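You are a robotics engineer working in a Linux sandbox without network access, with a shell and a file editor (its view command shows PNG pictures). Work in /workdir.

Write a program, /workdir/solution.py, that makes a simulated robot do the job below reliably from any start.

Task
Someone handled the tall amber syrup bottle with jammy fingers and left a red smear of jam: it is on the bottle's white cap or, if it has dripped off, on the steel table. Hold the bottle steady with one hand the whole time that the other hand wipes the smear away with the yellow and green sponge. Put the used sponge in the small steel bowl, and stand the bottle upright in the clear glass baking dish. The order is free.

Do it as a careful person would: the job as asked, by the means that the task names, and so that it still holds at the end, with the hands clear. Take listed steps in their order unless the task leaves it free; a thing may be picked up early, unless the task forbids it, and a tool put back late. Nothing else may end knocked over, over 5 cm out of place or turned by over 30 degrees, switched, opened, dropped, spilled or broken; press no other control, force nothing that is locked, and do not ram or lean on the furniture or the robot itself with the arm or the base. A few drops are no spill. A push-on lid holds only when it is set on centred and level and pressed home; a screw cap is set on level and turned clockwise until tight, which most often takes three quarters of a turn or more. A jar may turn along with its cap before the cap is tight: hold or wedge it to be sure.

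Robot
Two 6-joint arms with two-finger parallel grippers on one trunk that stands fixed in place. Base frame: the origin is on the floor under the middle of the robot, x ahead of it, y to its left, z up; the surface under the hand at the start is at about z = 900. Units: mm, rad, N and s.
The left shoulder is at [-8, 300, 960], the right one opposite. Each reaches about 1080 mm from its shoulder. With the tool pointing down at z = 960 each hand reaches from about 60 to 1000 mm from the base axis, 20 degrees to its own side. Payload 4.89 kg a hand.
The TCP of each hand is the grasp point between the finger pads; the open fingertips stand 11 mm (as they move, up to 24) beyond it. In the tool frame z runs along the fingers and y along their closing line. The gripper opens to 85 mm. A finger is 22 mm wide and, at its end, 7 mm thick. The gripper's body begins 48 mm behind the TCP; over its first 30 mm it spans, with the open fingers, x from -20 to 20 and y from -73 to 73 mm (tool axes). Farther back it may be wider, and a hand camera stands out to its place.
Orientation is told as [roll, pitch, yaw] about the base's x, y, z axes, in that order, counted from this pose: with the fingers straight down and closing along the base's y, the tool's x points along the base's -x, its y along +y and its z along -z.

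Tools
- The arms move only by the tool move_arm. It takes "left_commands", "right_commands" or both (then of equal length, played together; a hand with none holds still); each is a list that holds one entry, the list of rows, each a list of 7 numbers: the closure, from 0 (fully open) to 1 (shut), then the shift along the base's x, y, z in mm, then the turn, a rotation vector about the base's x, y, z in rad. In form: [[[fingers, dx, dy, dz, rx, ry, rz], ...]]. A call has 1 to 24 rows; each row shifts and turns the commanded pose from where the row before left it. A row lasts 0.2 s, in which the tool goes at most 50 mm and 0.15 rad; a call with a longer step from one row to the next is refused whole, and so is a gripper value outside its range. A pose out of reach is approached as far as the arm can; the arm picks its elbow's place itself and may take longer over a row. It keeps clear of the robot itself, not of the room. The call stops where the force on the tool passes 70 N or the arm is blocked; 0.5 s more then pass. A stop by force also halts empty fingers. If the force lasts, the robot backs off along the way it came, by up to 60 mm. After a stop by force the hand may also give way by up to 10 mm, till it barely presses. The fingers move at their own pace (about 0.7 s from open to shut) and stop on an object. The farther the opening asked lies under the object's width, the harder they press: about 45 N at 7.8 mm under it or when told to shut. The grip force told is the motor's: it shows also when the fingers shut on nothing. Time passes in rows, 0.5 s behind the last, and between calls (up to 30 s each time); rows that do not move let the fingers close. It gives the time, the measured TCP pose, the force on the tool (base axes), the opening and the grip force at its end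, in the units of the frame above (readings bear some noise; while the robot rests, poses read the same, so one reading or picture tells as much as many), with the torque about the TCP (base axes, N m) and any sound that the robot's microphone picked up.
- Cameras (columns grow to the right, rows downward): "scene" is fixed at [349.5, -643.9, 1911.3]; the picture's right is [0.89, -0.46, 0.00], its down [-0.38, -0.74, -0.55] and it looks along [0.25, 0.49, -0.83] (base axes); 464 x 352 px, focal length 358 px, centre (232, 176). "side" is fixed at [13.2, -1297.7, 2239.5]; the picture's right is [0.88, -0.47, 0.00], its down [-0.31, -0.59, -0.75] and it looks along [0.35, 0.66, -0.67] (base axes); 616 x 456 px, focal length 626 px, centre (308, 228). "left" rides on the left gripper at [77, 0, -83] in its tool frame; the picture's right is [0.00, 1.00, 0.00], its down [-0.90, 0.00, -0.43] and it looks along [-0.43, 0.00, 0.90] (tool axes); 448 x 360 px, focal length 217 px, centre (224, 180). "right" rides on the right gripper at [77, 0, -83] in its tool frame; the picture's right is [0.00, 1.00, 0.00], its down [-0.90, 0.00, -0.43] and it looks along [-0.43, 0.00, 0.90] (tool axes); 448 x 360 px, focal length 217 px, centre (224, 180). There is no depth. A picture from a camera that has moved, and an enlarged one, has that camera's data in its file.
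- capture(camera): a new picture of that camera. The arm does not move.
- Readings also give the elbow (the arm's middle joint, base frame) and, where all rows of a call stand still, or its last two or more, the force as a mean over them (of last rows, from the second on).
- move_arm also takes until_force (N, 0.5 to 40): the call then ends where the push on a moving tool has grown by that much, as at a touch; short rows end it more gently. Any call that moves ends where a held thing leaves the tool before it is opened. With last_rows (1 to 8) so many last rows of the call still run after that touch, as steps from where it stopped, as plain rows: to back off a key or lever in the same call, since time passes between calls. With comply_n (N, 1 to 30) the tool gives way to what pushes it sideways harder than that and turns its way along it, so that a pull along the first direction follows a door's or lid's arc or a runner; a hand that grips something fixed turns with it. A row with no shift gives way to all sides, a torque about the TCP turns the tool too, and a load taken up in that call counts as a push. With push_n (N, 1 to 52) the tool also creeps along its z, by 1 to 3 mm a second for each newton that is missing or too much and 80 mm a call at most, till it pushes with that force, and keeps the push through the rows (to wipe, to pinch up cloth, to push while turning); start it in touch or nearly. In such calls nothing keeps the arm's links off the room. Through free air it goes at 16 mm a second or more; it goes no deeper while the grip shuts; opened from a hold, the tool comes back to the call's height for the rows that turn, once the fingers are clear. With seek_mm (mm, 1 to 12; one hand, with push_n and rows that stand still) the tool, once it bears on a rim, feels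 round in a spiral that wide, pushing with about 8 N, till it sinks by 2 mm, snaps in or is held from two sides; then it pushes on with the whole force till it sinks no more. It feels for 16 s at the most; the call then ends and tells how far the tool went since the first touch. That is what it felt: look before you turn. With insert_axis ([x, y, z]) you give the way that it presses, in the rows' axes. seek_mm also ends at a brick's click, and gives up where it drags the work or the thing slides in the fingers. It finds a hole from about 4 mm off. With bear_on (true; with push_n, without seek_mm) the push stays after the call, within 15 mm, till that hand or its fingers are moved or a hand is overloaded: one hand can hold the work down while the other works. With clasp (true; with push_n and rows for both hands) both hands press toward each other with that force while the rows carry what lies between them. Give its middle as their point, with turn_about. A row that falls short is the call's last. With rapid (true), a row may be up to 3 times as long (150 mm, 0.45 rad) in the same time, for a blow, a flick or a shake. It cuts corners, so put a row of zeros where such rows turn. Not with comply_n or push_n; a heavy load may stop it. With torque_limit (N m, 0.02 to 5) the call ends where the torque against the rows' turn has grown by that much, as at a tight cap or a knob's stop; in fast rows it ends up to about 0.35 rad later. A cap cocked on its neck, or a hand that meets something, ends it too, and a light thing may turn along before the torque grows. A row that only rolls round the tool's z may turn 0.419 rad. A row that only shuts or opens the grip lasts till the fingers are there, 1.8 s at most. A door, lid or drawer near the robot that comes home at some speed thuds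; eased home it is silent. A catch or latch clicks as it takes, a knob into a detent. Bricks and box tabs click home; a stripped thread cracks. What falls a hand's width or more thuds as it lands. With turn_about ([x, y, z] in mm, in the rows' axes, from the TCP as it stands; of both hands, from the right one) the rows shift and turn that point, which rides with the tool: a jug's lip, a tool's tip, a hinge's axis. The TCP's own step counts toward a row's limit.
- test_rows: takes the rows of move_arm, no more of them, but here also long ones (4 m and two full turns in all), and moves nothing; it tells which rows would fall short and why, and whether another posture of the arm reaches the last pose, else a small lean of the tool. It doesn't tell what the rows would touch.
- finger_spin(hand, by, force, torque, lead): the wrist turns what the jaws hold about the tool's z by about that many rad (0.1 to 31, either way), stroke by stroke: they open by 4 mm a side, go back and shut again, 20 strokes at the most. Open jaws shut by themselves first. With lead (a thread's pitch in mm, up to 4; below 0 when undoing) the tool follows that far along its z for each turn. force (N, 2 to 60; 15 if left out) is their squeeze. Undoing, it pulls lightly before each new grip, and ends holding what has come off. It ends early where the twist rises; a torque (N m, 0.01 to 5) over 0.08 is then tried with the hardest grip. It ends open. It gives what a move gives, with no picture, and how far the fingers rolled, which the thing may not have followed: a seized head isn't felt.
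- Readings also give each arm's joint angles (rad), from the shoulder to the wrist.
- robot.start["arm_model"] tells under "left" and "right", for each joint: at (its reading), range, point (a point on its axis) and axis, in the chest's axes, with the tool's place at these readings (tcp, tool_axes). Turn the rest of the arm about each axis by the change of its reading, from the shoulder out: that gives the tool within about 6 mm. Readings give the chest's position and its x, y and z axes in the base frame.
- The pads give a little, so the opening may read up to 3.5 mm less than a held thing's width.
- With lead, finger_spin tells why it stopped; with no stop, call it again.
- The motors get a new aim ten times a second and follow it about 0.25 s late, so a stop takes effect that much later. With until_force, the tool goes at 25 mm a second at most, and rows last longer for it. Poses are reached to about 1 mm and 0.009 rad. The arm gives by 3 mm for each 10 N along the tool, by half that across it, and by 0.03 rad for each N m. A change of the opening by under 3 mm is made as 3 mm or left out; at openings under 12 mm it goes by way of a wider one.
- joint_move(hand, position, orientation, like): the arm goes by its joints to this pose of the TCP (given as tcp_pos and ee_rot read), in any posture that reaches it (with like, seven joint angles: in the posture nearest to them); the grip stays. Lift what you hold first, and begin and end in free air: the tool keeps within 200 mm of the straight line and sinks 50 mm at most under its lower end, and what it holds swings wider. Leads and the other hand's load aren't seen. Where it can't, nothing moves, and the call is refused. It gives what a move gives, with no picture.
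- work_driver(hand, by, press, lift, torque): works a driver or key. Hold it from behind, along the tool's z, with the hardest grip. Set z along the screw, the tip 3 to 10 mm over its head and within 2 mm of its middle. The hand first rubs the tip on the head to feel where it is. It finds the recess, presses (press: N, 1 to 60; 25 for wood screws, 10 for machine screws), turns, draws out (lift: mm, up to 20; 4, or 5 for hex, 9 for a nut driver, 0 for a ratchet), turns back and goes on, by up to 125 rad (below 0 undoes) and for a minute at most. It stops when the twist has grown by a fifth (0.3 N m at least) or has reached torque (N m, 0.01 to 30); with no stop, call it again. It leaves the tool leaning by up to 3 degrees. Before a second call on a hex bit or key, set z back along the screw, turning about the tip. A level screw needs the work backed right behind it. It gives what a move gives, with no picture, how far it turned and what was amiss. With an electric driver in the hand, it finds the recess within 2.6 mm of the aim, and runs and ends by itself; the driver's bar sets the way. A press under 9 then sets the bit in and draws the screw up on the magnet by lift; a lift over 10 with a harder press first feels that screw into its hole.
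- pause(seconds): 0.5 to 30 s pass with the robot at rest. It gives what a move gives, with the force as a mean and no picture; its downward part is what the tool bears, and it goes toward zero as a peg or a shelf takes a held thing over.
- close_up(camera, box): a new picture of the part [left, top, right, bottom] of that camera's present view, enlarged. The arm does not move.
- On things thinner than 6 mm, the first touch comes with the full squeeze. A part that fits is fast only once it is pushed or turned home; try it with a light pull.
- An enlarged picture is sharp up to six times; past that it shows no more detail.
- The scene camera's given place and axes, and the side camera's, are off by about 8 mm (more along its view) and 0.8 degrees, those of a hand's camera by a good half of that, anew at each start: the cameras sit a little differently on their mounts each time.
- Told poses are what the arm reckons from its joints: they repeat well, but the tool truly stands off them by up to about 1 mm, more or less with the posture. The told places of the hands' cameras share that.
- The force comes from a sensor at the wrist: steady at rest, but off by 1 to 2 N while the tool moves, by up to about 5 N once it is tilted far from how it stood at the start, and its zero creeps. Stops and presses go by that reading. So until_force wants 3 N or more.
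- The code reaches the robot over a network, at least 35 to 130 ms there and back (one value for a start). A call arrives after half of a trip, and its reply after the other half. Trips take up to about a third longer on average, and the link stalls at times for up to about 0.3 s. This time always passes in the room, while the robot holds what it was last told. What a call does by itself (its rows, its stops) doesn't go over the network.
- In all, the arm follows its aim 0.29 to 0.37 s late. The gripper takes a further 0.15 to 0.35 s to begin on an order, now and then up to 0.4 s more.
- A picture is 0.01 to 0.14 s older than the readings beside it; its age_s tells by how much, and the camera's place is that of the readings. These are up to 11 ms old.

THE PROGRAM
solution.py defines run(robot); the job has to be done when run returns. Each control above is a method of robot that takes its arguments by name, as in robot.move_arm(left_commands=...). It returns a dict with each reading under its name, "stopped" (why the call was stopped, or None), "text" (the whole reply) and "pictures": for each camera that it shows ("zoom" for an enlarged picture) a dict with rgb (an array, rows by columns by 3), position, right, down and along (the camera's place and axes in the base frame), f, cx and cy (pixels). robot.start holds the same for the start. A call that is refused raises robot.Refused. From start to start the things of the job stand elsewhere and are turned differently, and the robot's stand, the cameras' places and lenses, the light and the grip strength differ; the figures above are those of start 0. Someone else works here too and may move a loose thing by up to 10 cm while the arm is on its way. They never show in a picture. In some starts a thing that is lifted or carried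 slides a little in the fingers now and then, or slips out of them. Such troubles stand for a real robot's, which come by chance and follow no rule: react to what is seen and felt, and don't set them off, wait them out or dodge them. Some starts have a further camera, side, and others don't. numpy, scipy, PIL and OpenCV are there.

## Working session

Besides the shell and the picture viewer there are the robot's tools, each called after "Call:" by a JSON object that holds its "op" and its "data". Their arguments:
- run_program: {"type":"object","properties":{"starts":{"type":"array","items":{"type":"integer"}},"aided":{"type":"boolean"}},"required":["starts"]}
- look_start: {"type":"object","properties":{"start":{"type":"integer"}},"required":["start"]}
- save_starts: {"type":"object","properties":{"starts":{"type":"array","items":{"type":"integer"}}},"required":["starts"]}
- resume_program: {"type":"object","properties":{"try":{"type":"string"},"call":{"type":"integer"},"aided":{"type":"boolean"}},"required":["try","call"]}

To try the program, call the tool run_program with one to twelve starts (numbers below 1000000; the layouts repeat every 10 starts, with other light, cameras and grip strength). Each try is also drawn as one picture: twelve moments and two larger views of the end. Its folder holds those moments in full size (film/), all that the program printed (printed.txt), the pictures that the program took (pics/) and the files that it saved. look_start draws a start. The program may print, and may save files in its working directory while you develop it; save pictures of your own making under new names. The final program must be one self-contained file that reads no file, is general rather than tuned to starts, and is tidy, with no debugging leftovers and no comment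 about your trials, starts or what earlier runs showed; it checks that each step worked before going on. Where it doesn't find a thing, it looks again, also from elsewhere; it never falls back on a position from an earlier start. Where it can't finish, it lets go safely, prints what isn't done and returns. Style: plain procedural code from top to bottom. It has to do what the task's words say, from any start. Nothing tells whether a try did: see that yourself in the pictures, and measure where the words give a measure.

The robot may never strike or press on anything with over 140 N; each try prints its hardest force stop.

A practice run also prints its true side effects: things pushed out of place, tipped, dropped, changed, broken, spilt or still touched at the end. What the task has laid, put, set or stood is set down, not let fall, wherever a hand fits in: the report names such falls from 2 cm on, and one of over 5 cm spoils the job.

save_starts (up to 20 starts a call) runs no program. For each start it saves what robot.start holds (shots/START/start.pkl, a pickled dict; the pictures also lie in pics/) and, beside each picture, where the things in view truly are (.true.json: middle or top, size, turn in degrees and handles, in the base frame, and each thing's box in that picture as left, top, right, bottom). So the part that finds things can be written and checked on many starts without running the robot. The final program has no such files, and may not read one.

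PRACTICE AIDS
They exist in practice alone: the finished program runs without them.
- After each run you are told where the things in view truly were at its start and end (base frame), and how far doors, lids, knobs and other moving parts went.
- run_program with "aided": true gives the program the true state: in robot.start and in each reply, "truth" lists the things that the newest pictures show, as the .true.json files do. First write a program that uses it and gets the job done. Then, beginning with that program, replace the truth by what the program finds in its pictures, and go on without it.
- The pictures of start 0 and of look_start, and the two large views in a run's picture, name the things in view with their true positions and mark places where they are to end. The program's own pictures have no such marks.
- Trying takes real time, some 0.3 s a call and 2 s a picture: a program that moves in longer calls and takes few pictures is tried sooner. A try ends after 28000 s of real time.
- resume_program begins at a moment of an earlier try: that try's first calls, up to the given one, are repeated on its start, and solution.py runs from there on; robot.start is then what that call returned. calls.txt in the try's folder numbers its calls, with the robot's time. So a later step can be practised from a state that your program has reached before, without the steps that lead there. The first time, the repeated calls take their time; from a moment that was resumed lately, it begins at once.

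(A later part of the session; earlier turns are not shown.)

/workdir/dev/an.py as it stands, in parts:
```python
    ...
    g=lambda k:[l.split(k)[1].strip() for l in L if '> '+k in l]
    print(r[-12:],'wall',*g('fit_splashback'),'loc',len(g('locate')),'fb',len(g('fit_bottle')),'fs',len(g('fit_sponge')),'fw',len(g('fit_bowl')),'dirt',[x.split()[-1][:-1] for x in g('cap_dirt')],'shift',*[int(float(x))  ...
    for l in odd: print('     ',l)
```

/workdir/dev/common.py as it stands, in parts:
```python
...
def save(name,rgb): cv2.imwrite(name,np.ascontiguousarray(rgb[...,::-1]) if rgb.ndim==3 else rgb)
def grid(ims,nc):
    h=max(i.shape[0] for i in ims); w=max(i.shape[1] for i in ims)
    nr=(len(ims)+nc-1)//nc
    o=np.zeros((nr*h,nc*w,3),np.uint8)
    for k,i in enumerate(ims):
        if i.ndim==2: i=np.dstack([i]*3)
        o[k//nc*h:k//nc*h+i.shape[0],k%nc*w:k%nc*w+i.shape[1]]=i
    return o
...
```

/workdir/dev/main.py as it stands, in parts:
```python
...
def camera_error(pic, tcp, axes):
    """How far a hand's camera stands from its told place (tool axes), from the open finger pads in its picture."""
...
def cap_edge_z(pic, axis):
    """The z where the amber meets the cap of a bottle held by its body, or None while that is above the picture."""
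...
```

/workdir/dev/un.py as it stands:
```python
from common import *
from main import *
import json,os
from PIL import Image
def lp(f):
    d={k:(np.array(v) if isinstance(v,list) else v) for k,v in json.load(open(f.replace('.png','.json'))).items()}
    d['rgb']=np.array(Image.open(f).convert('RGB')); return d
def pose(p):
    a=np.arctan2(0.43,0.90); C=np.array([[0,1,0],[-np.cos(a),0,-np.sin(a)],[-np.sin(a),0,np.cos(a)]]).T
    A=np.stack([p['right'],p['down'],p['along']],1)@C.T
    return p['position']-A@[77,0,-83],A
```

Call:
{"op": "run_program", "data": {"starts": [3000,3001,3002,3003,3004,3005,3006,3007,3008,3009,3019,3029], "aided": false}}

```text
start 3000: the program ran to its end; ended at 274 s after 154 calls; force stops 0; side effects: none; picture: runs/025_start3000/film.png
truly, at the start (base frame, mm): corn syrup bottle middle [540.0, 0.0, 1037.0], turned -90.0 degrees; bench sponge middle [745.0, -285.0, 916.0]; prep bowl middle [528.0, -461.0, 930.0], turned 49.0 degrees; glass baking dish middle [789.0, 68.0, 928.0], turned 93.0 degrees
truly, at the end (base frame, mm): corn syrup bottle middle [792.0, 74.0, 1040.0], turned -76.0 degrees; bench sponge middle [528.0, -459.0, 938.0]; prep bowl middle [528.0, -461.0, 930.0], turned 49.0 degrees; glass baking dish middle [789.0, 68.0, 928.0], turned 93.0 degrees
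truly, parts that move: wall cabinet right door turns from 0 (shut) to 100 (open) degrees: 0 at the start, 0 to 0 on the way, 0 at the end
Done: the smear is wiped away, the sponge lies in the bowl and the bottle stands in the dish.

start 3001: the program ran to its end; ended at 277 s after 161 calls; force stops 0; side effects: none; picture: runs/025_start3001/film.png
truly, at the start (base frame, mm): corn syrup bottle middle [555.0, -13.0, 1037.0], turned -40.0 degrees; bench sponge middle [649.0, -307.0, 916.0]; prep bowl middle [745.0, -158.0, 930.0], turned 173.0 degrees; glass baking dish middle [695.0, 266.0, 928.0], turned 178.0 degrees
truly, at the end (base frame, mm): corn syrup bottle middle [682.0, 261.0, 1040.0], turned -12.0 degrees; bench sponge middle [744.0, -158.0, 938.0]; prep bowl middle [744.0, -158.0, 930.0], turned 173.0 degrees; glass baking dish middle [695.0, 266.0, 928.0], turned 178.0 degrees
truly, parts that move: wall cabinet right door turns from 0 (shut) to 100 (open) degrees: 0 at the start, 0 to 0 on the way, 0 at the end
Done: the smear is wiped away, the sponge lies in the bowl and the bottle stands in the dish.

start 3002: the program ran to its end; ended at 298 s after 163 calls; force stops 0; side effects: none; picture: runs/025_start3002/film.png
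truly, at the start (base frame, mm): corn syrup bottle middle [529.0, 8.0, 1037.0], turned 58.0 degrees; bench sponge middle [598.0, -391.0, 916.0]; prep bowl middle [744.0, -435.0, 930.0], turned -109.0 degrees; glass baking dish middle [746.0, 258.0, 928.0], turned -97.0 degrees
truly, at the end (base frame, mm): corn syrup bottle middle [742.0, 254.0, 1040.0], turned 85.0 degrees; bench sponge middle [744.0, -434.0, 938.0]; prep bowl middle [744.0, -435.0, 930.0], turned -109.0 degrees; glass baking dish middle [746.0, 258.0, 928.0], turned -97.0 degrees; coffee filter pack middle [785.0, 535.0, 964.0], turned 0.0 degrees
truly, parts that move: wall cabinet right door turns from 0 (shut) to 100 (open) degrees: 0 at the start, 0 to 0 on the way, 0 at the end; steel table second drawer slides from 0 (shut) to 420 (open) mm: 0 at the start, 0 to 0 on the way, 0 at the end
Done: the smear is wiped away, the sponge lies in the bowl and the bottle stands in the dish.

start 3003: the program ran to its end; ended at 276 s after 158 calls; force stops 0; side effects: none; picture: runs/025_start3003/film.png
truly, at the start (base frame, mm): corn syrup bottle middle [607.0, 4.0, 1037.0], turned -14.0 degrees; bench sponge middle [578.0, -264.0, 916.0]; prep bowl middle [849.0, -218.0, 930.0], turned -75.0 degrees; glass baking dish middle [733.0, 280.0, 928.0], turned -5.0 degrees
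truly, at the end (base frame, mm): corn syrup bottle middle [728.0, 286.0, 1040.0], turned 11.0 degrees; bench sponge middle [847.0, -219.0, 939.0]; prep bowl middle [848.0, -218.0, 930.0], turned -75.0 degrees; glass baking dish middle [733.0, 280.0, 928.0], turned -5.0 degrees; coffee filter pack middle [835.0, 535.0, 964.0], turned 0.0 degrees
truly, parts that move: wall cabinet right door turns from 0 (shut) to 100 (open) degrees: 0 at the start, 0 to 0 on the way, 0 at the end
Done: the smear is wiped away, the sponge lies in the bowl and the bottle stands in the dish.

start 3004: the program ran to its end; ended at 279 s after 166 calls; force stops 0; side effects: none; picture: runs/025_start3004/film.png
truly, at the start (base frame, mm): corn syrup bottle middle [544.0, 35.0, 1037.0], turned -59.0 degrees; bench sponge middle [439.0, -115.0, 916.0]; prep bowl middle [731.0, -262.0, 930.0], turned -94.0 degrees; glass baking dish middle [677.0, 299.0, 928.0], turned 76.0 degrees
truly, at the end (base frame, mm): corn syrup bottle middle [674.0, 302.0, 1040.0], turned -35.0 degrees; bench sponge middle [731.0, -262.0, 936.0]; prep bowl middle [731.0, -262.0, 930.0], turned -94.0 degrees; glass baking dish middle [677.0, 299.0, 928.0], turned 76.0 degrees
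truly, parts that move: wall cabinet right door turns from 0 (shut) to 100 (open) degrees: 0 at the start, 0 to 0 on the way, 0 at the end
Done: the smear is wiped away, the sponge lies in the bowl and the bottle stands in the dish.

start 3005: the program ran to its end; ended at 294 s after 164 calls; force stops 0; side effects: none; picture: runs/025_start3005/film.png
truly, at the start (base frame, mm): corn syrup bottle middle [537.0, -18.0, 1037.0], turned 57.0 degrees; bench sponge middle [804.0, -233.0, 916.0]; prep bowl middle [672.0, -480.0, 930.0], turned -47.0 degrees; glass baking dish middle [654.0, 249.0, 928.0], turned 156.0 degrees
truly, at the end (base frame, mm): corn syrup bottle middle [650.0, 254.0, 1040.0], turned 83.0 degrees; bench sponge middle [671.0, -480.0, 939.0]; prep bowl middle [671.0, -480.0, 930.0], turned -47.0 degrees; glass baking dish middle [654.0, 249.0, 928.0], turned 156.0 degrees
truly, parts that move: wall cabinet right door turns from 0 (shut) to 100 (open) degrees: 0 at the start, 0 to 0 on the way, 0 at the end
Done: the smear is wiped away, the sponge lies in the bowl and the bottle stands in the dish.

start 3006: the program ran to its end; ended at 294 s after 165 calls; force stops 0; side effects: none; picture: runs/025_start3006/film.png
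truly, at the start (base frame, mm): corn syrup bottle middle [489.0, -19.0, 1037.0], turned 142.0 degrees; bench sponge middle [345.0, -197.0, 916.0]; prep bowl middle [573.0, -303.0, 930.0], turned 114.0 degrees; glass baking dish middle [734.0, 223.0, 928.0], turned -101.0 degrees
truly, at the end (base frame, mm): corn syrup bottle middle [734.0, 221.0, 1040.0], turned 172.0 degrees; bench sponge middle [572.0, -302.0, 937.0]; prep bowl middle [573.0, -303.0, 930.0], turned 114.0 degrees; glass baking dish middle [734.0, 223.0, 928.0], turned -101.0 degrees; coffee filter pack middle [735.0, 535.0, 964.0], turned 0.0 degrees
truly, parts that move: wall cabinet right door turns from 0 (shut) to 100 (open) degrees: 0 at the start, 0 to 0 on the way, 0 at the end
Done: the smear is wiped away, the sponge lies in the bowl and the bottle stands in the dish.

start 3007: the program ran to its end; ended at 276 s after 160 calls; force stops 0; side effects: none; picture: runs/025_start3007/film.png
truly, at the start (base frame, mm): corn syrup bottle middle [540.0, 50.0, 1037.0], turned -90.0 degrees; bench sponge middle [562.0, -88.0, 916.0]; prep bowl middle [766.0, -270.0, 930.0], turned 47.0 degrees; glass baking dish middle [764.0, 192.0, 928.0], turned -95.0 degrees
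truly, at the end (base frame, mm): corn syrup bottle middle [761.0, 190.0, 1040.0], turned -70.0 degrees; bench sponge middle [766.0, -269.0, 938.0]; prep bowl middle [766.0, -270.0, 930.0], turned 47.0 degrees; glass baking dish middle [764.0, 192.0, 928.0], turned -95.0 degrees
truly, parts that move: wall cabinet right door turns from 0 (shut) to 100 (open) degrees: 0 at the start, 0 to 0 on the way, 0 at the end
Done: the smear is wiped away, the sponge lies in the bowl and the bottle stands in the dish.

start 3008: the program ran to its end; ended at 287 s after 159 calls; force stops 0; side effects: none; picture: runs/025_start3008/film.png
truly, at the start (base frame, mm): corn syrup bottle middle [472.0, -5.0, 1037.0], turned 32.0 degrees; bench sponge middle [731.0, -153.0, 916.0]; prep bowl middle [798.0, -325.0, 930.0], turned -92.0 degrees; glass baking dish middle [615.0, 266.0, 928.0], turned -94.0 degrees
truly, at the end (base frame, mm): corn syrup bottle middle [603.0, 268.0, 1040.0], turned 79.0 degrees; bench sponge middle [797.0, -325.0, 937.0]; prep bowl middle [798.0, -325.0, 930.0], turned -92.0 degrees; glass baking dish middle [615.0, 266.0, 928.0], turned -94.0 degrees
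truly, parts that move: wall cabinet right door turns from 0 (shut) to 100 (open) degrees: 0 at the start, 0 to 0 on the way, 0 at the end
Done: the smear is wiped away, the sponge lies in the bowl and the bottle stands in the dish.

start 3009: the program ran to its end; ended at 285 s after 162 calls; force stops 0; side effects: none; picture: runs/025_start3009/film.png
truly, at the start (base frame, mm): corn syrup bottle middle [478.0, -14.0, 1037.0], turned 34.0 degrees; bench sponge middle [490.0, -166.0, 916.0]; prep bowl middle [535.0, -495.0, 930.0], turned 49.0 degrees; glass baking dish middle [635.0, 232.0, 928.0], turned -159.0 degrees
truly, at the end (base frame, mm): corn syrup bottle middle [626.0, 226.0, 1040.0], turned 65.0 degrees; bench sponge middle [534.0, -491.0, 939.0]; prep bowl middle [536.0, -490.0, 930.0], turned 49.0 degrees; glass baking dish middle [635.0, 232.0, 928.0], turned -159.0 degrees
truly, parts that move: wall cabinet right door turns from 0 (shut) to 100 (open) degrees: 0 at the start, 0 to 0 on the way, 0 at the end; steel table second drawer slides from 0 (shut) to 420 (open) mm: 0 at the start, 0 to 0 on the way, 0 at the end
Done: the smear is wiped away, the sponge lies in the bowl and the bottle stands in the dish.

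start 3019: the program ran to its end; ended at 278 s after 163 calls; force stops 0; side effects: none; picture: runs/025_start3019/film.png
truly, at the start (base frame, mm): corn syrup bottle middle [478.0, -14.0, 1037.0], turned 34.0 degrees; bench sponge middle [490.0, -166.0, 916.0]; prep bowl middle [535.0, -495.0, 930.0], turned 49.0 degrees; glass baking dish middle [635.0, 232.0, 928.0], turned -159.0 degrees
truly, at the end (base frame, mm): corn syrup bottle middle [633.0, 220.0, 1040.0], turned 65.0 degrees; bench sponge middle [534.0, -491.0, 939.0]; prep bowl middle [536.0, -490.0, 930.0], turned 49.0 degrees; glass baking dish middle [635.0, 232.0, 928.0], turned -159.0 degrees
truly, parts that move: wall cabinet right door turns from 0 (shut) to 100 (open) degrees: 0 at the start, 0 to 0 on the way, 0 at the end
Done: the smear is wiped away, the sponge lies in the bowl and the bottle stands in the dish.

start 3029: the program ran to its end; ended at 288 s after 174 calls; force stops 0; side effects: none; picture: runs/025_start3029/film.png
truly, at the start (base frame, mm): corn syrup bottle middle [478.0, -14.0, 1037.0], turned 34.0 degrees; bench sponge middle [490.0, -166.0, 916.0]; prep bowl middle [535.0, -495.0, 930.0], turned 49.0 degrees; glass baking dish middle [635.0, 232.0, 928.0], turned -159.0 degrees
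truly, at the end (base frame, mm): corn syrup bottle middle [637.0, 226.0, 1040.0], turned 67.0 degrees; bench sponge middle [533.0, -493.0, 940.0]; prep bowl middle [536.0, -491.0, 930.0], turned 49.0 degrees; glass baking dish middle [635.0, 232.0, 928.0], turned -159.0 degrees
truly, parts that move: wall cabinet right door turns from 0 (shut) to 100 (open) degrees: 0 at the start, 0 to 0 on the way, 0 at the end
Done: the smear is wiped away, the sponge lies in the bowl and the bottle stands in the dish.
```

```bash
cd /workdir/dev && cat > chk.py <<'E'
from un import *
import sys,itertools
ims=[]
for r in sys.argv[1:]:
    F=sorted(glob.glob(r+'/pics/*.png')); F=[f for f in F if 'scene' not in f and 'side' not in f][6:]
    P=[dict(lp(f),cam=f.split('_')[-1][:-4],n=os.path.basename(f)) for f in F]
    seq=[];slides=[];rel=None;E=None
    for p in P:
        if p['cam']=='zoom': seq.append('Z'); z=p; continue
        t,A=pose(p)
        if p['cam']=='right':
            k='H' if t[2]>1300 else 'c' if t[2]>1200 else 'l' if t[2]>1005 else 'r'
            if k=='l': rel=p
        else:
            if E is None: E=camera_error(p,t,A)
            q=dict(p,position=p['position']+A@E); last=p
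            k='U' if t[2]>1240 else 'L'
            if 'Z' in seq and k=='L':
                e=cap_edge_z(q,t); slides.append(0 if e is None else max(0,round(t[2]+89-e)))
        seq.append(k)
    print(r.split('start')[-1],' '.join(k+str(len(list(g))) for k,g in itertools.groupby(seq)),'| slides',*slides)
    row=[cv2.resize(p['rgb'],(224,180),interpolation=cv2.INTER_AREA) for p in (z,rel,last)]
    cv2.putText(row[0],r.split('start')[-1],(2,14),0,0.5,(255,255,0)); ims+=row
save('o.png',grid(ims,6))
E
python3 chk.py ../runs/025_*
```

```text
3000 U1 L4 H1 l3 c1 Z1 c2 Z1 H2 l1 r2 l1 H1 L7 H1 L2 U1 H1 | slides 0 0 0 0 0 0 0 0 0
3001 U1 L4 H1 l3 c1 Z1 c2 Z1 H2 l1 r2 l1 H1 L8 H1 L2 U1 H1 | slides 0 0 0 0 0 0 0 0 0 0
3002 U1 L4 H1 l3 c1 Z1 c2 Z1 H2 l1 r2 l1 H1 L9 H1 L2 U1 H1 | slides 0 0 0 0 0 0 0 0 0 0 0
3003 U1 L4 H1 l3 c1 Z1 c2 Z1 H2 l1 r2 l1 H1 L8 H1 L2 U1 H1 | slides 0 0 0 0 0 0 0 0 0 0
3004 U1 L4 H1 l3 c1 Z1 c2 Z1 H2 l1 r2 l1 H1 L9 H1 L2 U1 H1 | slides 0 0 0 2 2 2 2 2 2 2 2
3005 U1 L4 H1 l3 c1 Z1 c2 Z1 H2 l1 r2 l1 H1 L8 H1 L2 U1 H1 | slides 0 0 0 0 0 0 0 0 0 0
3006 U1 L4 H1 l3 c1 Z1 c2 Z1 H2 l1 r2 l1 H1 L8 H1 L2 U1 H1 | slides 0 0 0 0 0 0 0 0 0 0
3007 U1 L4 H1 l3 c1 Z1 c2 Z1 H2 l1 r2 l1 H1 L7 H1 L2 U1 H1 | slides 0 0 0 0 0 0 0 0 0
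3008 U1 L4 H1 l3 c1 Z1 c2 Z1 H2 l1 r2 l1 H1 L8 H1 L2 U1 H1 | slides 0 0 0 0 0 0 0 0 0 0
3009 U1 L4 H1 l3 c1 Z1 c2 Z1 H2 l1 r2 l1 H1 L8 H1 L2 U1 H1 | slides 0 0 0 0 0 0 0 0 0 0
3019 U1 L4 H1 l3 c1 Z1 c2 Z1 H2 l3 r2 l1 H1 L7 H1 L2 U1 H1 | slides 0 0 0 0 0 0 0 0 7
3029 U1 L4 H1 l3 c1 Z1 c2 Z1 H2 l3 r2 l1 H1 L10 H1 L2 U1 H1 | slides 0 0 0 0 0 0 0 0 12 12 12 12
```

View /workdir/dev/o.png

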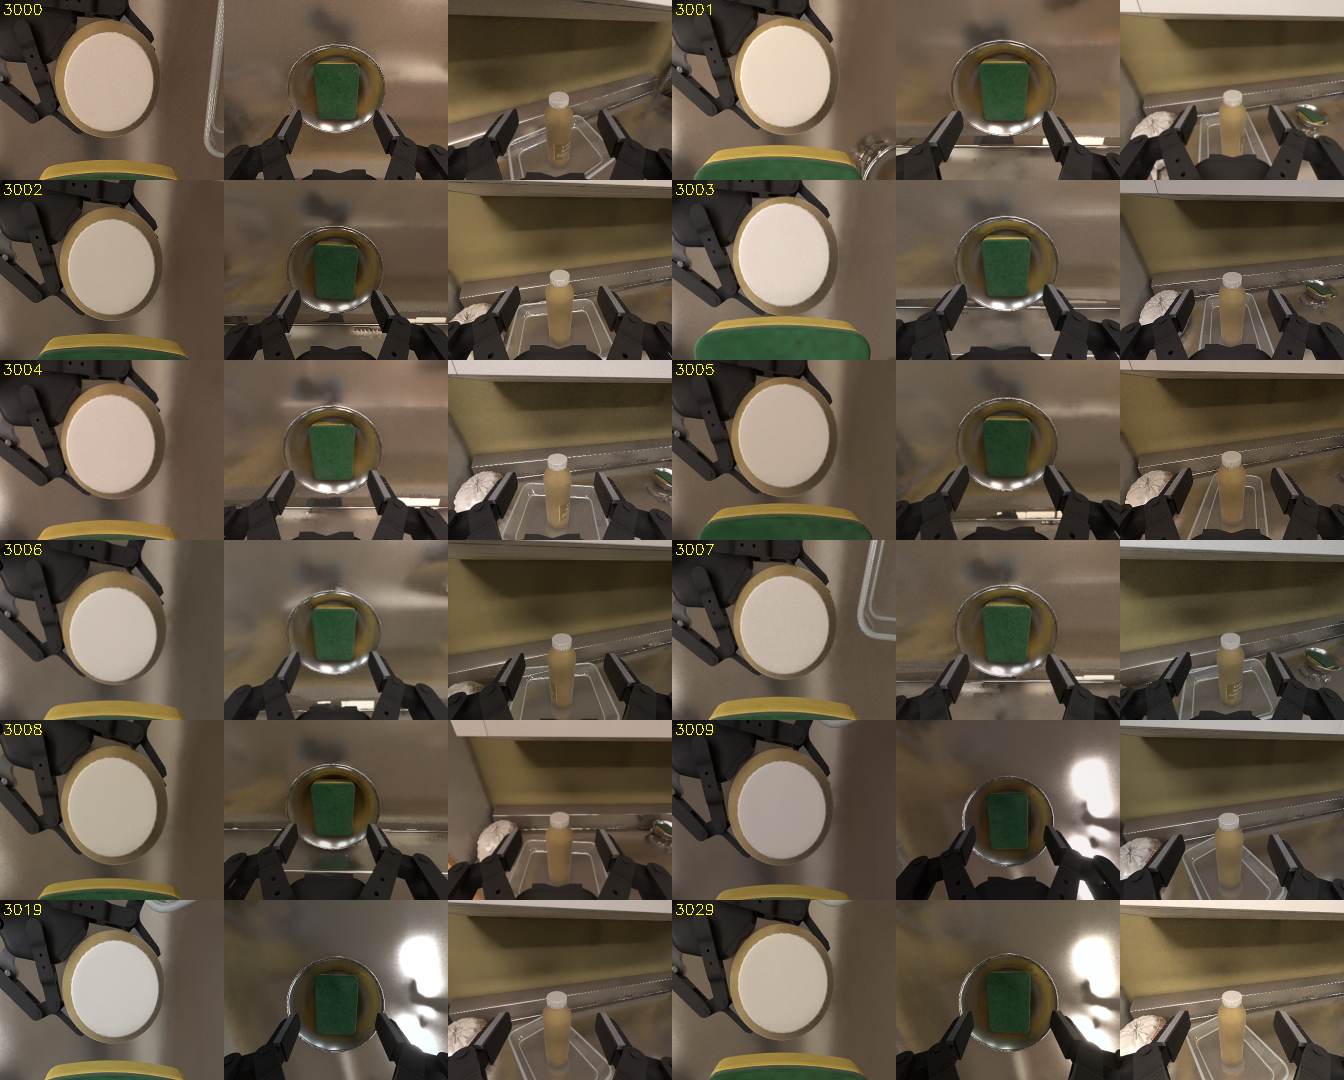

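Call:
{"op": "run_program", "data": {"starts": [41730,52841,63952,74063,85174,96285,107396,218407,329518,430629,541733,652847], "aided": false}}

```text
start 41730: the program ran to its end; ended at 282 s after 158 calls; force stops 0; side effects: none; picture: runs/026_start41730/film.png
truly, at the start (base frame, mm): corn syrup bottle middle [540.0, 0.0, 1037.0], turned -90.0 degrees; bench sponge middle [745.0, -285.0, 916.0]; prep bowl middle [528.0, -461.0, 930.0], turned 49.0 degrees; glass baking dish middle [789.0, 68.0, 928.0], turned 93.0 degrees
truly, at the end (base frame, mm): corn syrup bottle middle [785.0, 76.0, 1040.0], turned -71.0 degrees; bench sponge middle [528.0, -460.0, 937.0]; prep bowl middle [528.0, -461.0, 930.0], turned 49.0 degrees; glass baking dish middle [789.0, 68.0, 928.0], turned 93.0 degrees
truly, parts that move: wall cabinet right door turns from 0 (shut) to 100 (open) degrees: 0 at the start, 0 to 0 on the way, 0 at the end
Done: the smear is wiped away, the sponge lies in the bowl and the bottle stands in the dish.

start 52841: the program ran to its end; ended at 350 s after 198 calls; force stops 0; side effects: none; picture: runs/026_start52841/film.png
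truly, at the start (base frame, mm): corn syrup bottle middle [555.0, -13.0, 1037.0], turned -40.0 degrees; bench sponge middle [649.0, -307.0, 916.0]; prep bowl middle [745.0, -158.0, 930.0], turned 173.0 degrees; glass baking dish middle [695.0, 266.0, 928.0], turned 178.0 degrees
truly, at the end (base frame, mm): corn syrup bottle middle [687.0, 259.0, 1040.0], turned -5.0 degrees; bench sponge middle [744.0, -158.0, 938.0]; prep bowl middle [744.0, -158.0, 930.0], turned 173.0 degrees; glass baking dish middle [695.0, 266.0, 928.0], turned 178.0 degrees
truly, parts that move: wall cabinet right door turns from 0 (shut) to 100 (open) degrees: 0 at the start, 0 to 0 on the way, 0 at the end
Done: the smear is wiped away, the sponge lies in the bowl and the bottle stands in the dish.

start 63952: the program ran to its end; ended at 286 s after 162 calls; force stops 0; side effects: none; picture: runs/026_start63952/film.png
truly, at the start (base frame, mm): corn syrup bottle middle [529.0, 8.0, 1037.0], turned 58.0 degrees; bench sponge middle [598.0, -391.0, 916.0]; prep bowl middle [744.0, -435.0, 930.0], turned -109.0 degrees; glass baking dish middle [746.0, 258.0, 928.0], turned -97.0 degrees
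truly, at the end (base frame, mm): corn syrup bottle middle [741.0, 253.0, 1040.0], turned 85.0 degrees; bench sponge middle [744.0, -434.0, 938.0]; prep bowl middle [744.0, -435.0, 930.0], turned -109.0 degrees; glass baking dish middle [746.0, 258.0, 928.0], turned -97.0 degrees; coffee filter pack middle [785.0, 535.0, 964.0], turned 0.0 degrees
truly, parts that move: wall cabinet right door turns from 0 (shut) to 100 (open) degrees: 0 at the start, 0 to 0 on the way, 0 at the end
Done: the smear is wiped away, the sponge lies in the bowl and the bottle stands in the dish.

start 74063: the program ran to its end; ended at 281 s after 163 calls; force stops 0; side effects: none; picture: runs/026_start74063/film.png
truly, at the start (base frame, mm): corn syrup bottle middle [607.0, 4.0, 1037.0], turned -14.0 degrees; bench sponge middle [578.0, -264.0, 916.0]; prep bowl middle [849.0, -218.0, 930.0], turned -75.0 degrees; glass baking dish middle [733.0, 280.0, 928.0], turned -5.0 degrees
truly, at the end (base frame, mm): corn syrup bottle middle [726.0, 275.0, 1040.0], turned 12.0 degrees; bench sponge middle [849.0, -217.0, 938.0]; prep bowl middle [849.0, -218.0, 930.0], turned -75.0 degrees; glass baking dish middle [733.0, 280.0, 928.0], turned -5.0 degrees
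truly, parts that move: wall cabinet right door turns from 0 (shut) to 100 (open) degrees: 0 at the start, 0 to 0 on the way, 0 at the end
Done: the smear is wiped away, the sponge lies in the bowl and the bottle stands in the dish.

start 85174: the program ran to its end; ended at 343 s after 200 calls; force stops 0; side effects: none; picture: runs/026_start85174/film.png
truly, at the start (base frame, mm): corn syrup bottle middle [544.0, 35.0, 1037.0], turned -59.0 degrees; bench sponge middle [439.0, -115.0, 916.0]; prep bowl middle [731.0, -262.0, 930.0], turned -94.0 degrees; glass baking dish middle [677.0, 299.0, 928.0], turned 76.0 degrees
truly, at the end (base frame, mm): corn syrup bottle middle [675.0, 295.0, 1040.0], turned -39.0 degrees; bench sponge middle [730.0, -261.0, 937.0]; prep bowl middle [731.0, -262.0, 930.0], turned -94.0 degrees; glass baking dish middle [677.0, 299.0, 928.0], turned 76.0 degrees
truly, parts that move: wall cabinet right door turns from 0 (shut) to 100 (open) degrees: 0 at the start, 0 to 0 on the way, 0 at the end
Done: the smear is wiped away, the sponge lies in the bowl and the bottle stands in the dish.

start 96285: the program ran to its end; ended at 275 s after 168 calls; force stops 0; side effects: none; picture: runs/026_start96285/film.png
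truly, at the start (base frame, mm): corn syrup bottle middle [537.0, -18.0, 1037.0], turned 57.0 degrees; bench sponge middle [804.0, -233.0, 916.0]; prep bowl middle [672.0, -480.0, 930.0], turned -47.0 degrees; glass baking dish middle [654.0, 249.0, 928.0], turned 156.0 degrees
truly, at the end (base frame, mm): corn syrup bottle middle [662.0, 247.0, 1040.0], turned 84.0 degrees; bench sponge middle [671.0, -481.0, 938.0]; prep bowl middle [671.0, -480.0, 930.0], turned -47.0 degrees; glass baking dish middle [654.0, 249.0, 928.0], turned 156.0 degrees
truly, parts that move: wall cabinet right door turns from 0 (shut) to 100 (open) degrees: 0 at the start, 0 to 0 on the way, 0 at the end
Done: the smear is wiped away, the sponge lies in the bowl and the bottle stands in the dish.

start 107396: the program ran to its end; ended at 335 s after 204 calls; force stops 0; side effects: none; picture: runs/026_start107396/film.png
truly, at the start (base frame, mm): corn syrup bottle middle [489.0, -19.0, 1037.0], turned 142.0 degrees; bench sponge middle [345.0, -197.0, 916.0]; prep bowl middle [573.0, -303.0, 930.0], turned 114.0 degrees; glass baking dish middle [734.0, 223.0, 928.0], turned -101.0 degrees
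truly, at the end (base frame, mm): corn syrup bottle middle [741.0, 221.0, 1040.0], turned -170.0 degrees; bench sponge middle [572.0, -302.0, 937.0]; prep bowl middle [573.0, -303.0, 930.0], turned 114.0 degrees; glass baking dish middle [734.0, 223.0, 928.0], turned -101.0 degrees; coffee filter pack middle [735.0, 535.0, 964.0], turned 0.0 degrees
truly, parts that move: wall cabinet right door turns from 0 (shut) to 100 (open) degrees: 0 at the start, 0 to 0 on the way, 0 at the end
Done: the smear is wiped away, the sponge lies in the bowl and the bottle stands in the dish.

start 218407: the program ran to its end; ended at 283 s after 164 calls; force stops 0; side effects: none; picture: runs/026_start218407/film.png
truly, at the start (base frame, mm): corn syrup bottle middle [540.0, 50.0, 1037.0], turned -90.0 degrees; bench sponge middle [562.0, -88.0, 916.0]; prep bowl middle [766.0, -270.0, 930.0], turned 47.0 degrees; glass baking dish middle [764.0, 192.0, 928.0], turned -95.0 degrees
truly, at the end (base frame, mm): corn syrup bottle middle [754.0, 193.0, 1040.0], turned -70.0 degrees; bench sponge middle [765.0, -269.0, 937.0]; prep bowl middle [766.0, -270.0, 930.0], turned 47.0 degrees; glass baking dish middle [764.0, 192.0, 928.0], turned -95.0 degrees
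truly, parts that move: wall cabinet right door turns from 0 (shut) to 100 (open) degrees: 0 at the start, 0 to 0 on the way, 0 at the end
Done: the smear is wiped away, the sponge lies in the bowl and the bottle stands in the dish.

start 329518: the program ran to its end; ended at 282 s after 163 calls; force stops 0; side effects: none; picture: runs/026_start329518/film.png
truly, at the start (base frame, mm): corn syrup bottle middle [472.0, -5.0, 1037.0], turned 32.0 degrees; bench sponge middle [731.0, -153.0, 916.0]; prep bowl middle [798.0, -325.0, 930.0], turned -92.0 degrees; glass baking dish middle [615.0, 266.0, 928.0], turned -94.0 degrees
truly, at the end (base frame, mm): corn syrup bottle middle [612.0, 268.0, 1040.0], turned 77.0 degrees; bench sponge middle [798.0, -325.0, 937.0]; prep bowl middle [798.0, -325.0, 930.0], turned -92.0 degrees; glass baking dish middle [615.0, 266.0, 928.0], turned -94.0 degrees
truly, parts that move: wall cabinet right door turns from 0 (shut) to 100 (open) degrees: 0 at the start, 0 to 0 on the way, 0 at the end
Done: the smear is wiped away, the sponge lies in the bowl and the bottle stands in the dish.

start 430629: the program ran to its end; ended at 277 s after 163 calls; force stops 0; side effects: none; picture: runs/026_start430629/film.png
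truly, at the start (base frame, mm): corn syrup bottle middle [478.0, -14.0, 1037.0], turned 34.0 degrees; bench sponge middle [490.0, -166.0, 916.0]; prep bowl middle [535.0, -495.0, 930.0], turned 49.0 degrees; glass baking dish middle [635.0, 232.0, 928.0], turned -159.0 degrees; wall cabinet right door middle [636.0, -348.0, 1730.0], turned to 0.0 degrees (shut 0.0, open 100.0)
truly, at the end (base frame, mm): corn syrup bottle middle [627.0, 232.0, 1040.0], turned 66.0 degrees; bench sponge middle [532.0, -494.0, 940.0]; prep bowl middle [535.0, -493.0, 930.0], turned 49.0 degrees; glass baking dish middle [635.0, 232.0, 928.0], turned -159.0 degrees
truly, parts that move: wall cabinet right door turns from 0 (shut) to 100 (open) degrees: 0 at the start, 0 to 0 on the way, 0 at the end; steel table top drawer slides from 0 (shut) to 420 (open) mm: 0 at the start, 0 to 0 on the way, 0 at the end
Done: the smear is wiped away, the sponge lies in the bowl and the bottle stands in the dish.

start 541733: the program ran to its end; ended at 375 s after 229 calls; force stops 0; side effects: none; picture: runs/026_start541733/film.png
truly, at the start (base frame, mm): corn syrup bottle middle [607.0, 4.0, 1037.0], turned -14.0 degrees; bench sponge middle [578.0, -264.0, 916.0]; prep bowl middle [849.0, -218.0, 930.0], turned -75.0 degrees; glass baking dish middle [733.0, 280.0, 928.0], turned -5.0 degrees
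truly, at the end (base frame, mm): corn syrup bottle middle [735.0, 278.0, 1040.0], turned 15.0 degrees; bench sponge middle [848.0, -218.0, 938.0]; prep bowl middle [848.0, -218.0, 930.0], turned -75.0 degrees; glass baking dish middle [733.0, 280.0, 928.0], turned -5.0 degrees; coffee filter pack middle [835.0, 535.0, 964.0], turned 0.0 degrees
truly, parts that move: wall cabinet right door turns from 0 (shut) to 100 (open) degrees: 0 at the start, 0 to 0 on the way, 0 at the end
Done: the smear is wiped away, the sponge lies in the bowl and the bottle stands in the dish.

start 652847: the program ran to its end; ended at 301 s after 167 calls; force stops 0; side effects: none; picture: runs/026_start652847/film.png
truly, at the start (base frame, mm): corn syrup bottle middle [540.0, 50.0, 1037.0], turned -90.0 degrees; bench sponge middle [562.0, -88.0, 916.0]; prep bowl middle [766.0, -270.0, 930.0], turned 47.0 degrees; glass baking dish middle [764.0, 192.0, 928.0], turned -95.0 degrees
truly, at the end (base frame, mm): corn syrup bottle middle [764.0, 195.0, 1040.0], turned -69.0 degrees; bench sponge middle [764.0, -269.0, 939.0]; prep bowl middle [765.0, -270.0, 930.0], turned 47.0 degrees; glass baking dish middle [764.0, 192.0, 928.0], turned -95.0 degrees
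truly, parts that move: wall cabinet right door turns from 0 (shut) to 100 (open) degrees: 0 at the start, 0 to 0 on the way, 0 at the end; steel table top drawer slides from 0 (shut) to 420 (open) mm: 0 at the start, 0 to 0 on the way, 0 at the end
Done: the smear is wiped away, the sponge lies in the bowl and the bottle stands in the dish.
```

```bash
cd /workdir/dev && python3 chk.py ../runs/026_*
```

```text
107396 U1 L4 H1 l3 c1 Z1 c2 Z1 H2 l3 r2 l1 H1 L3 U1 L13 H1 L2 U1 H1 | slides 0 42 42 0 0 0 0 0 0 0 0 0 0 0 0 0 0 0
218407 U1 L4 H1 l3 c1 Z1 c2 Z1 H2 l3 r2 l1 H1 L7 H1 L2 U1 H1 | slides 0 0 0 0 0 0 0 0 0
329518 U1 L4 H1 l3 c1 Z1 c2 Z1 H2 l1 r2 l1 H1 L9 H1 L2 U1 H1 | slides 0 0 0 0 0 0 0 0 0 0 0
41730 U1 L4 H1 l3 c1 Z1 c2 Z1 H2 l1 r2 l1 H1 L8 H1 L2 U1 H1 | slides 0 0 0 0 0 0 0 0 0 0
430629 U1 L4 H1 l3 c1 Z1 c2 Z1 H2 l1 r2 l1 H1 L8 H1 L2 U1 H1 | slides 0 0 0 0 0 0 0 0 0 0
52841 U1 L4 H1 l3 c1 Z1 c2 Z1 H2 l1 r2 l1 H1 L3 U1 L13 H1 L2 U1 H1 | slides 0 44 44 0 0 0 0 0 0 0 0 0 0 0 0 0 0 0
541733 U1 L4 H1 l3 c1 Z1 c2 Z1 H2 l1 r2 l1 H1 L4 U1 L7 U1 L13 H1 L2 U1 H1 | slides 0 0 63 63 0 0 0 1 0 30 30 0 0 0 0 0 0 0 0 0 0 0 4 4 4 4
63952 U1 L4 H1 l3 c1 Z1 c2 Z1 H2 l1 r2 l1 H1 L9 H1 L2 U1 H1 | slides 0 0 0 0 0 0 0 0 2 2 0
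652847 U1 L4 H1 l3 c1 Z1 c2 Z1 H2 l3 r2 l1 H1 L7 H1 L2 U1 H1 | slides 0 0 0 0 0 0 0 0 0
74063 U1 L4 H1 l3 c1 Z1 c2 Z1 H2 l3 r2 l1 H1 L8 H1 L2 U1 H1 | slides 0 0 0 0 0 0 0 0 0 0
85174 U1 L4 H1 l3 c1 Z1 c2 Z1 H2 l3 r2 l1 H1 L3 U1 L12 H1 L2 U1 H1 | slides 0 34 34 0 0 0 0 0 0 0 0 0 0 0 0 0 0
96285 U1 L4 H1 l3 c1 Z1 c2 Z1 H2 l3 r2 l1 H1 L8 H1 L2 U1 H1 | slides 0 0 0 0 0 0 0 0 0 3
```

View /workdir/dev/o.png

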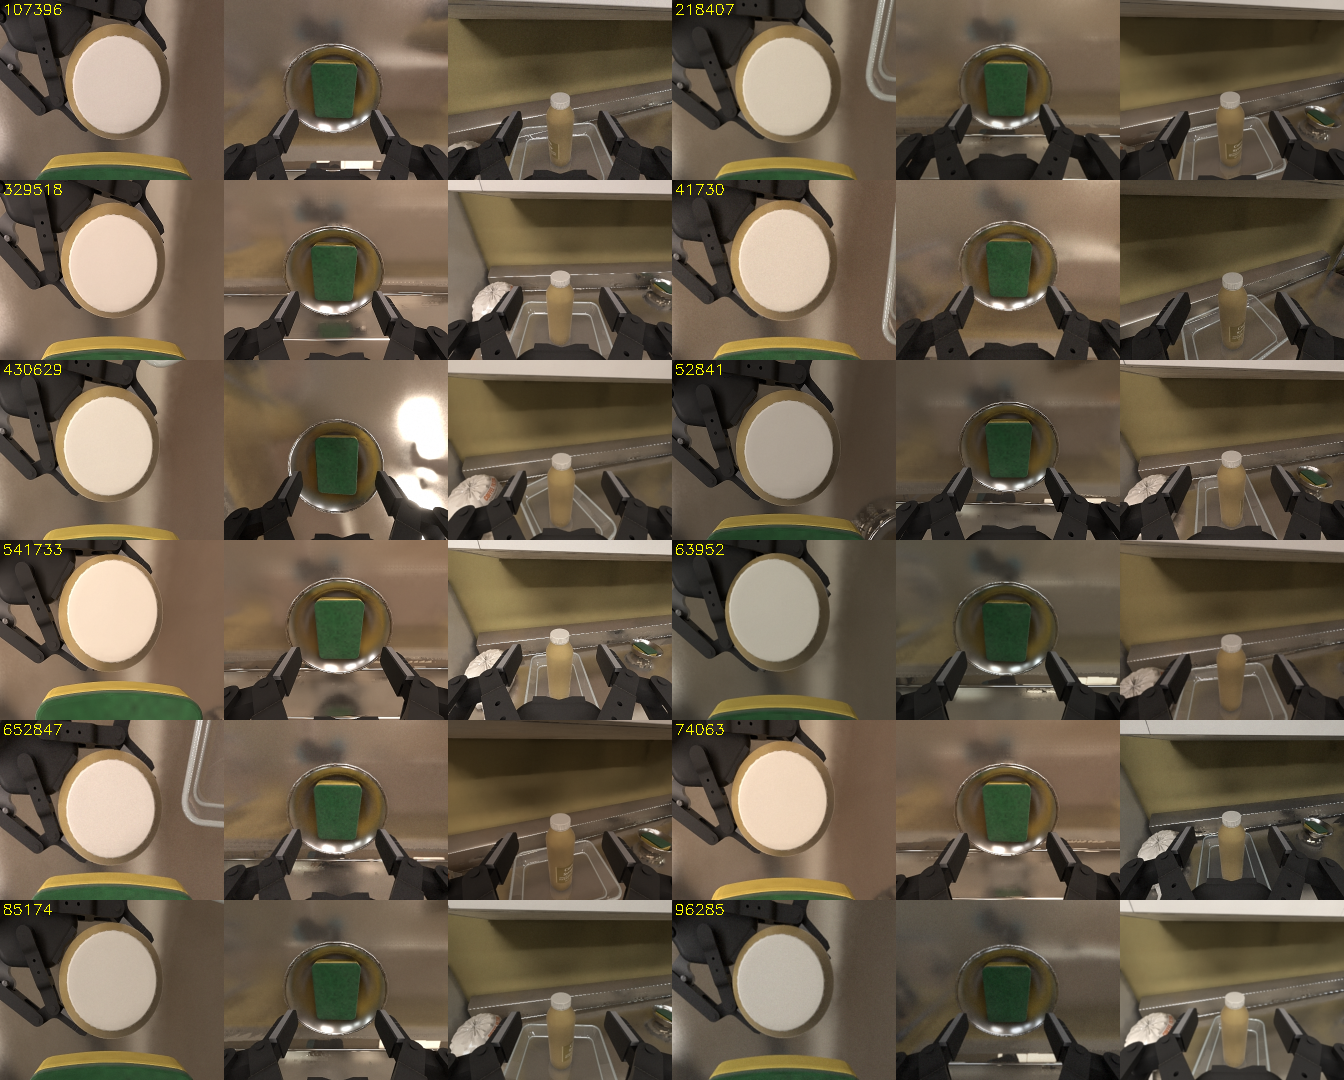

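```bash
cd /workdir && cmp solution.py dev/main.py && echo same && python3 -c "import ast;ast.parse(open('solution.py').read());print('parses')" && wc -l solution.py && grep -nE "open\(|imwrite|np\.save|pickle|truth" solution.py; ls runs | tail -4
```

```text
same
parses
977 solution.py
026_start652847
026_start74063
026_start85174
026_start96285
```

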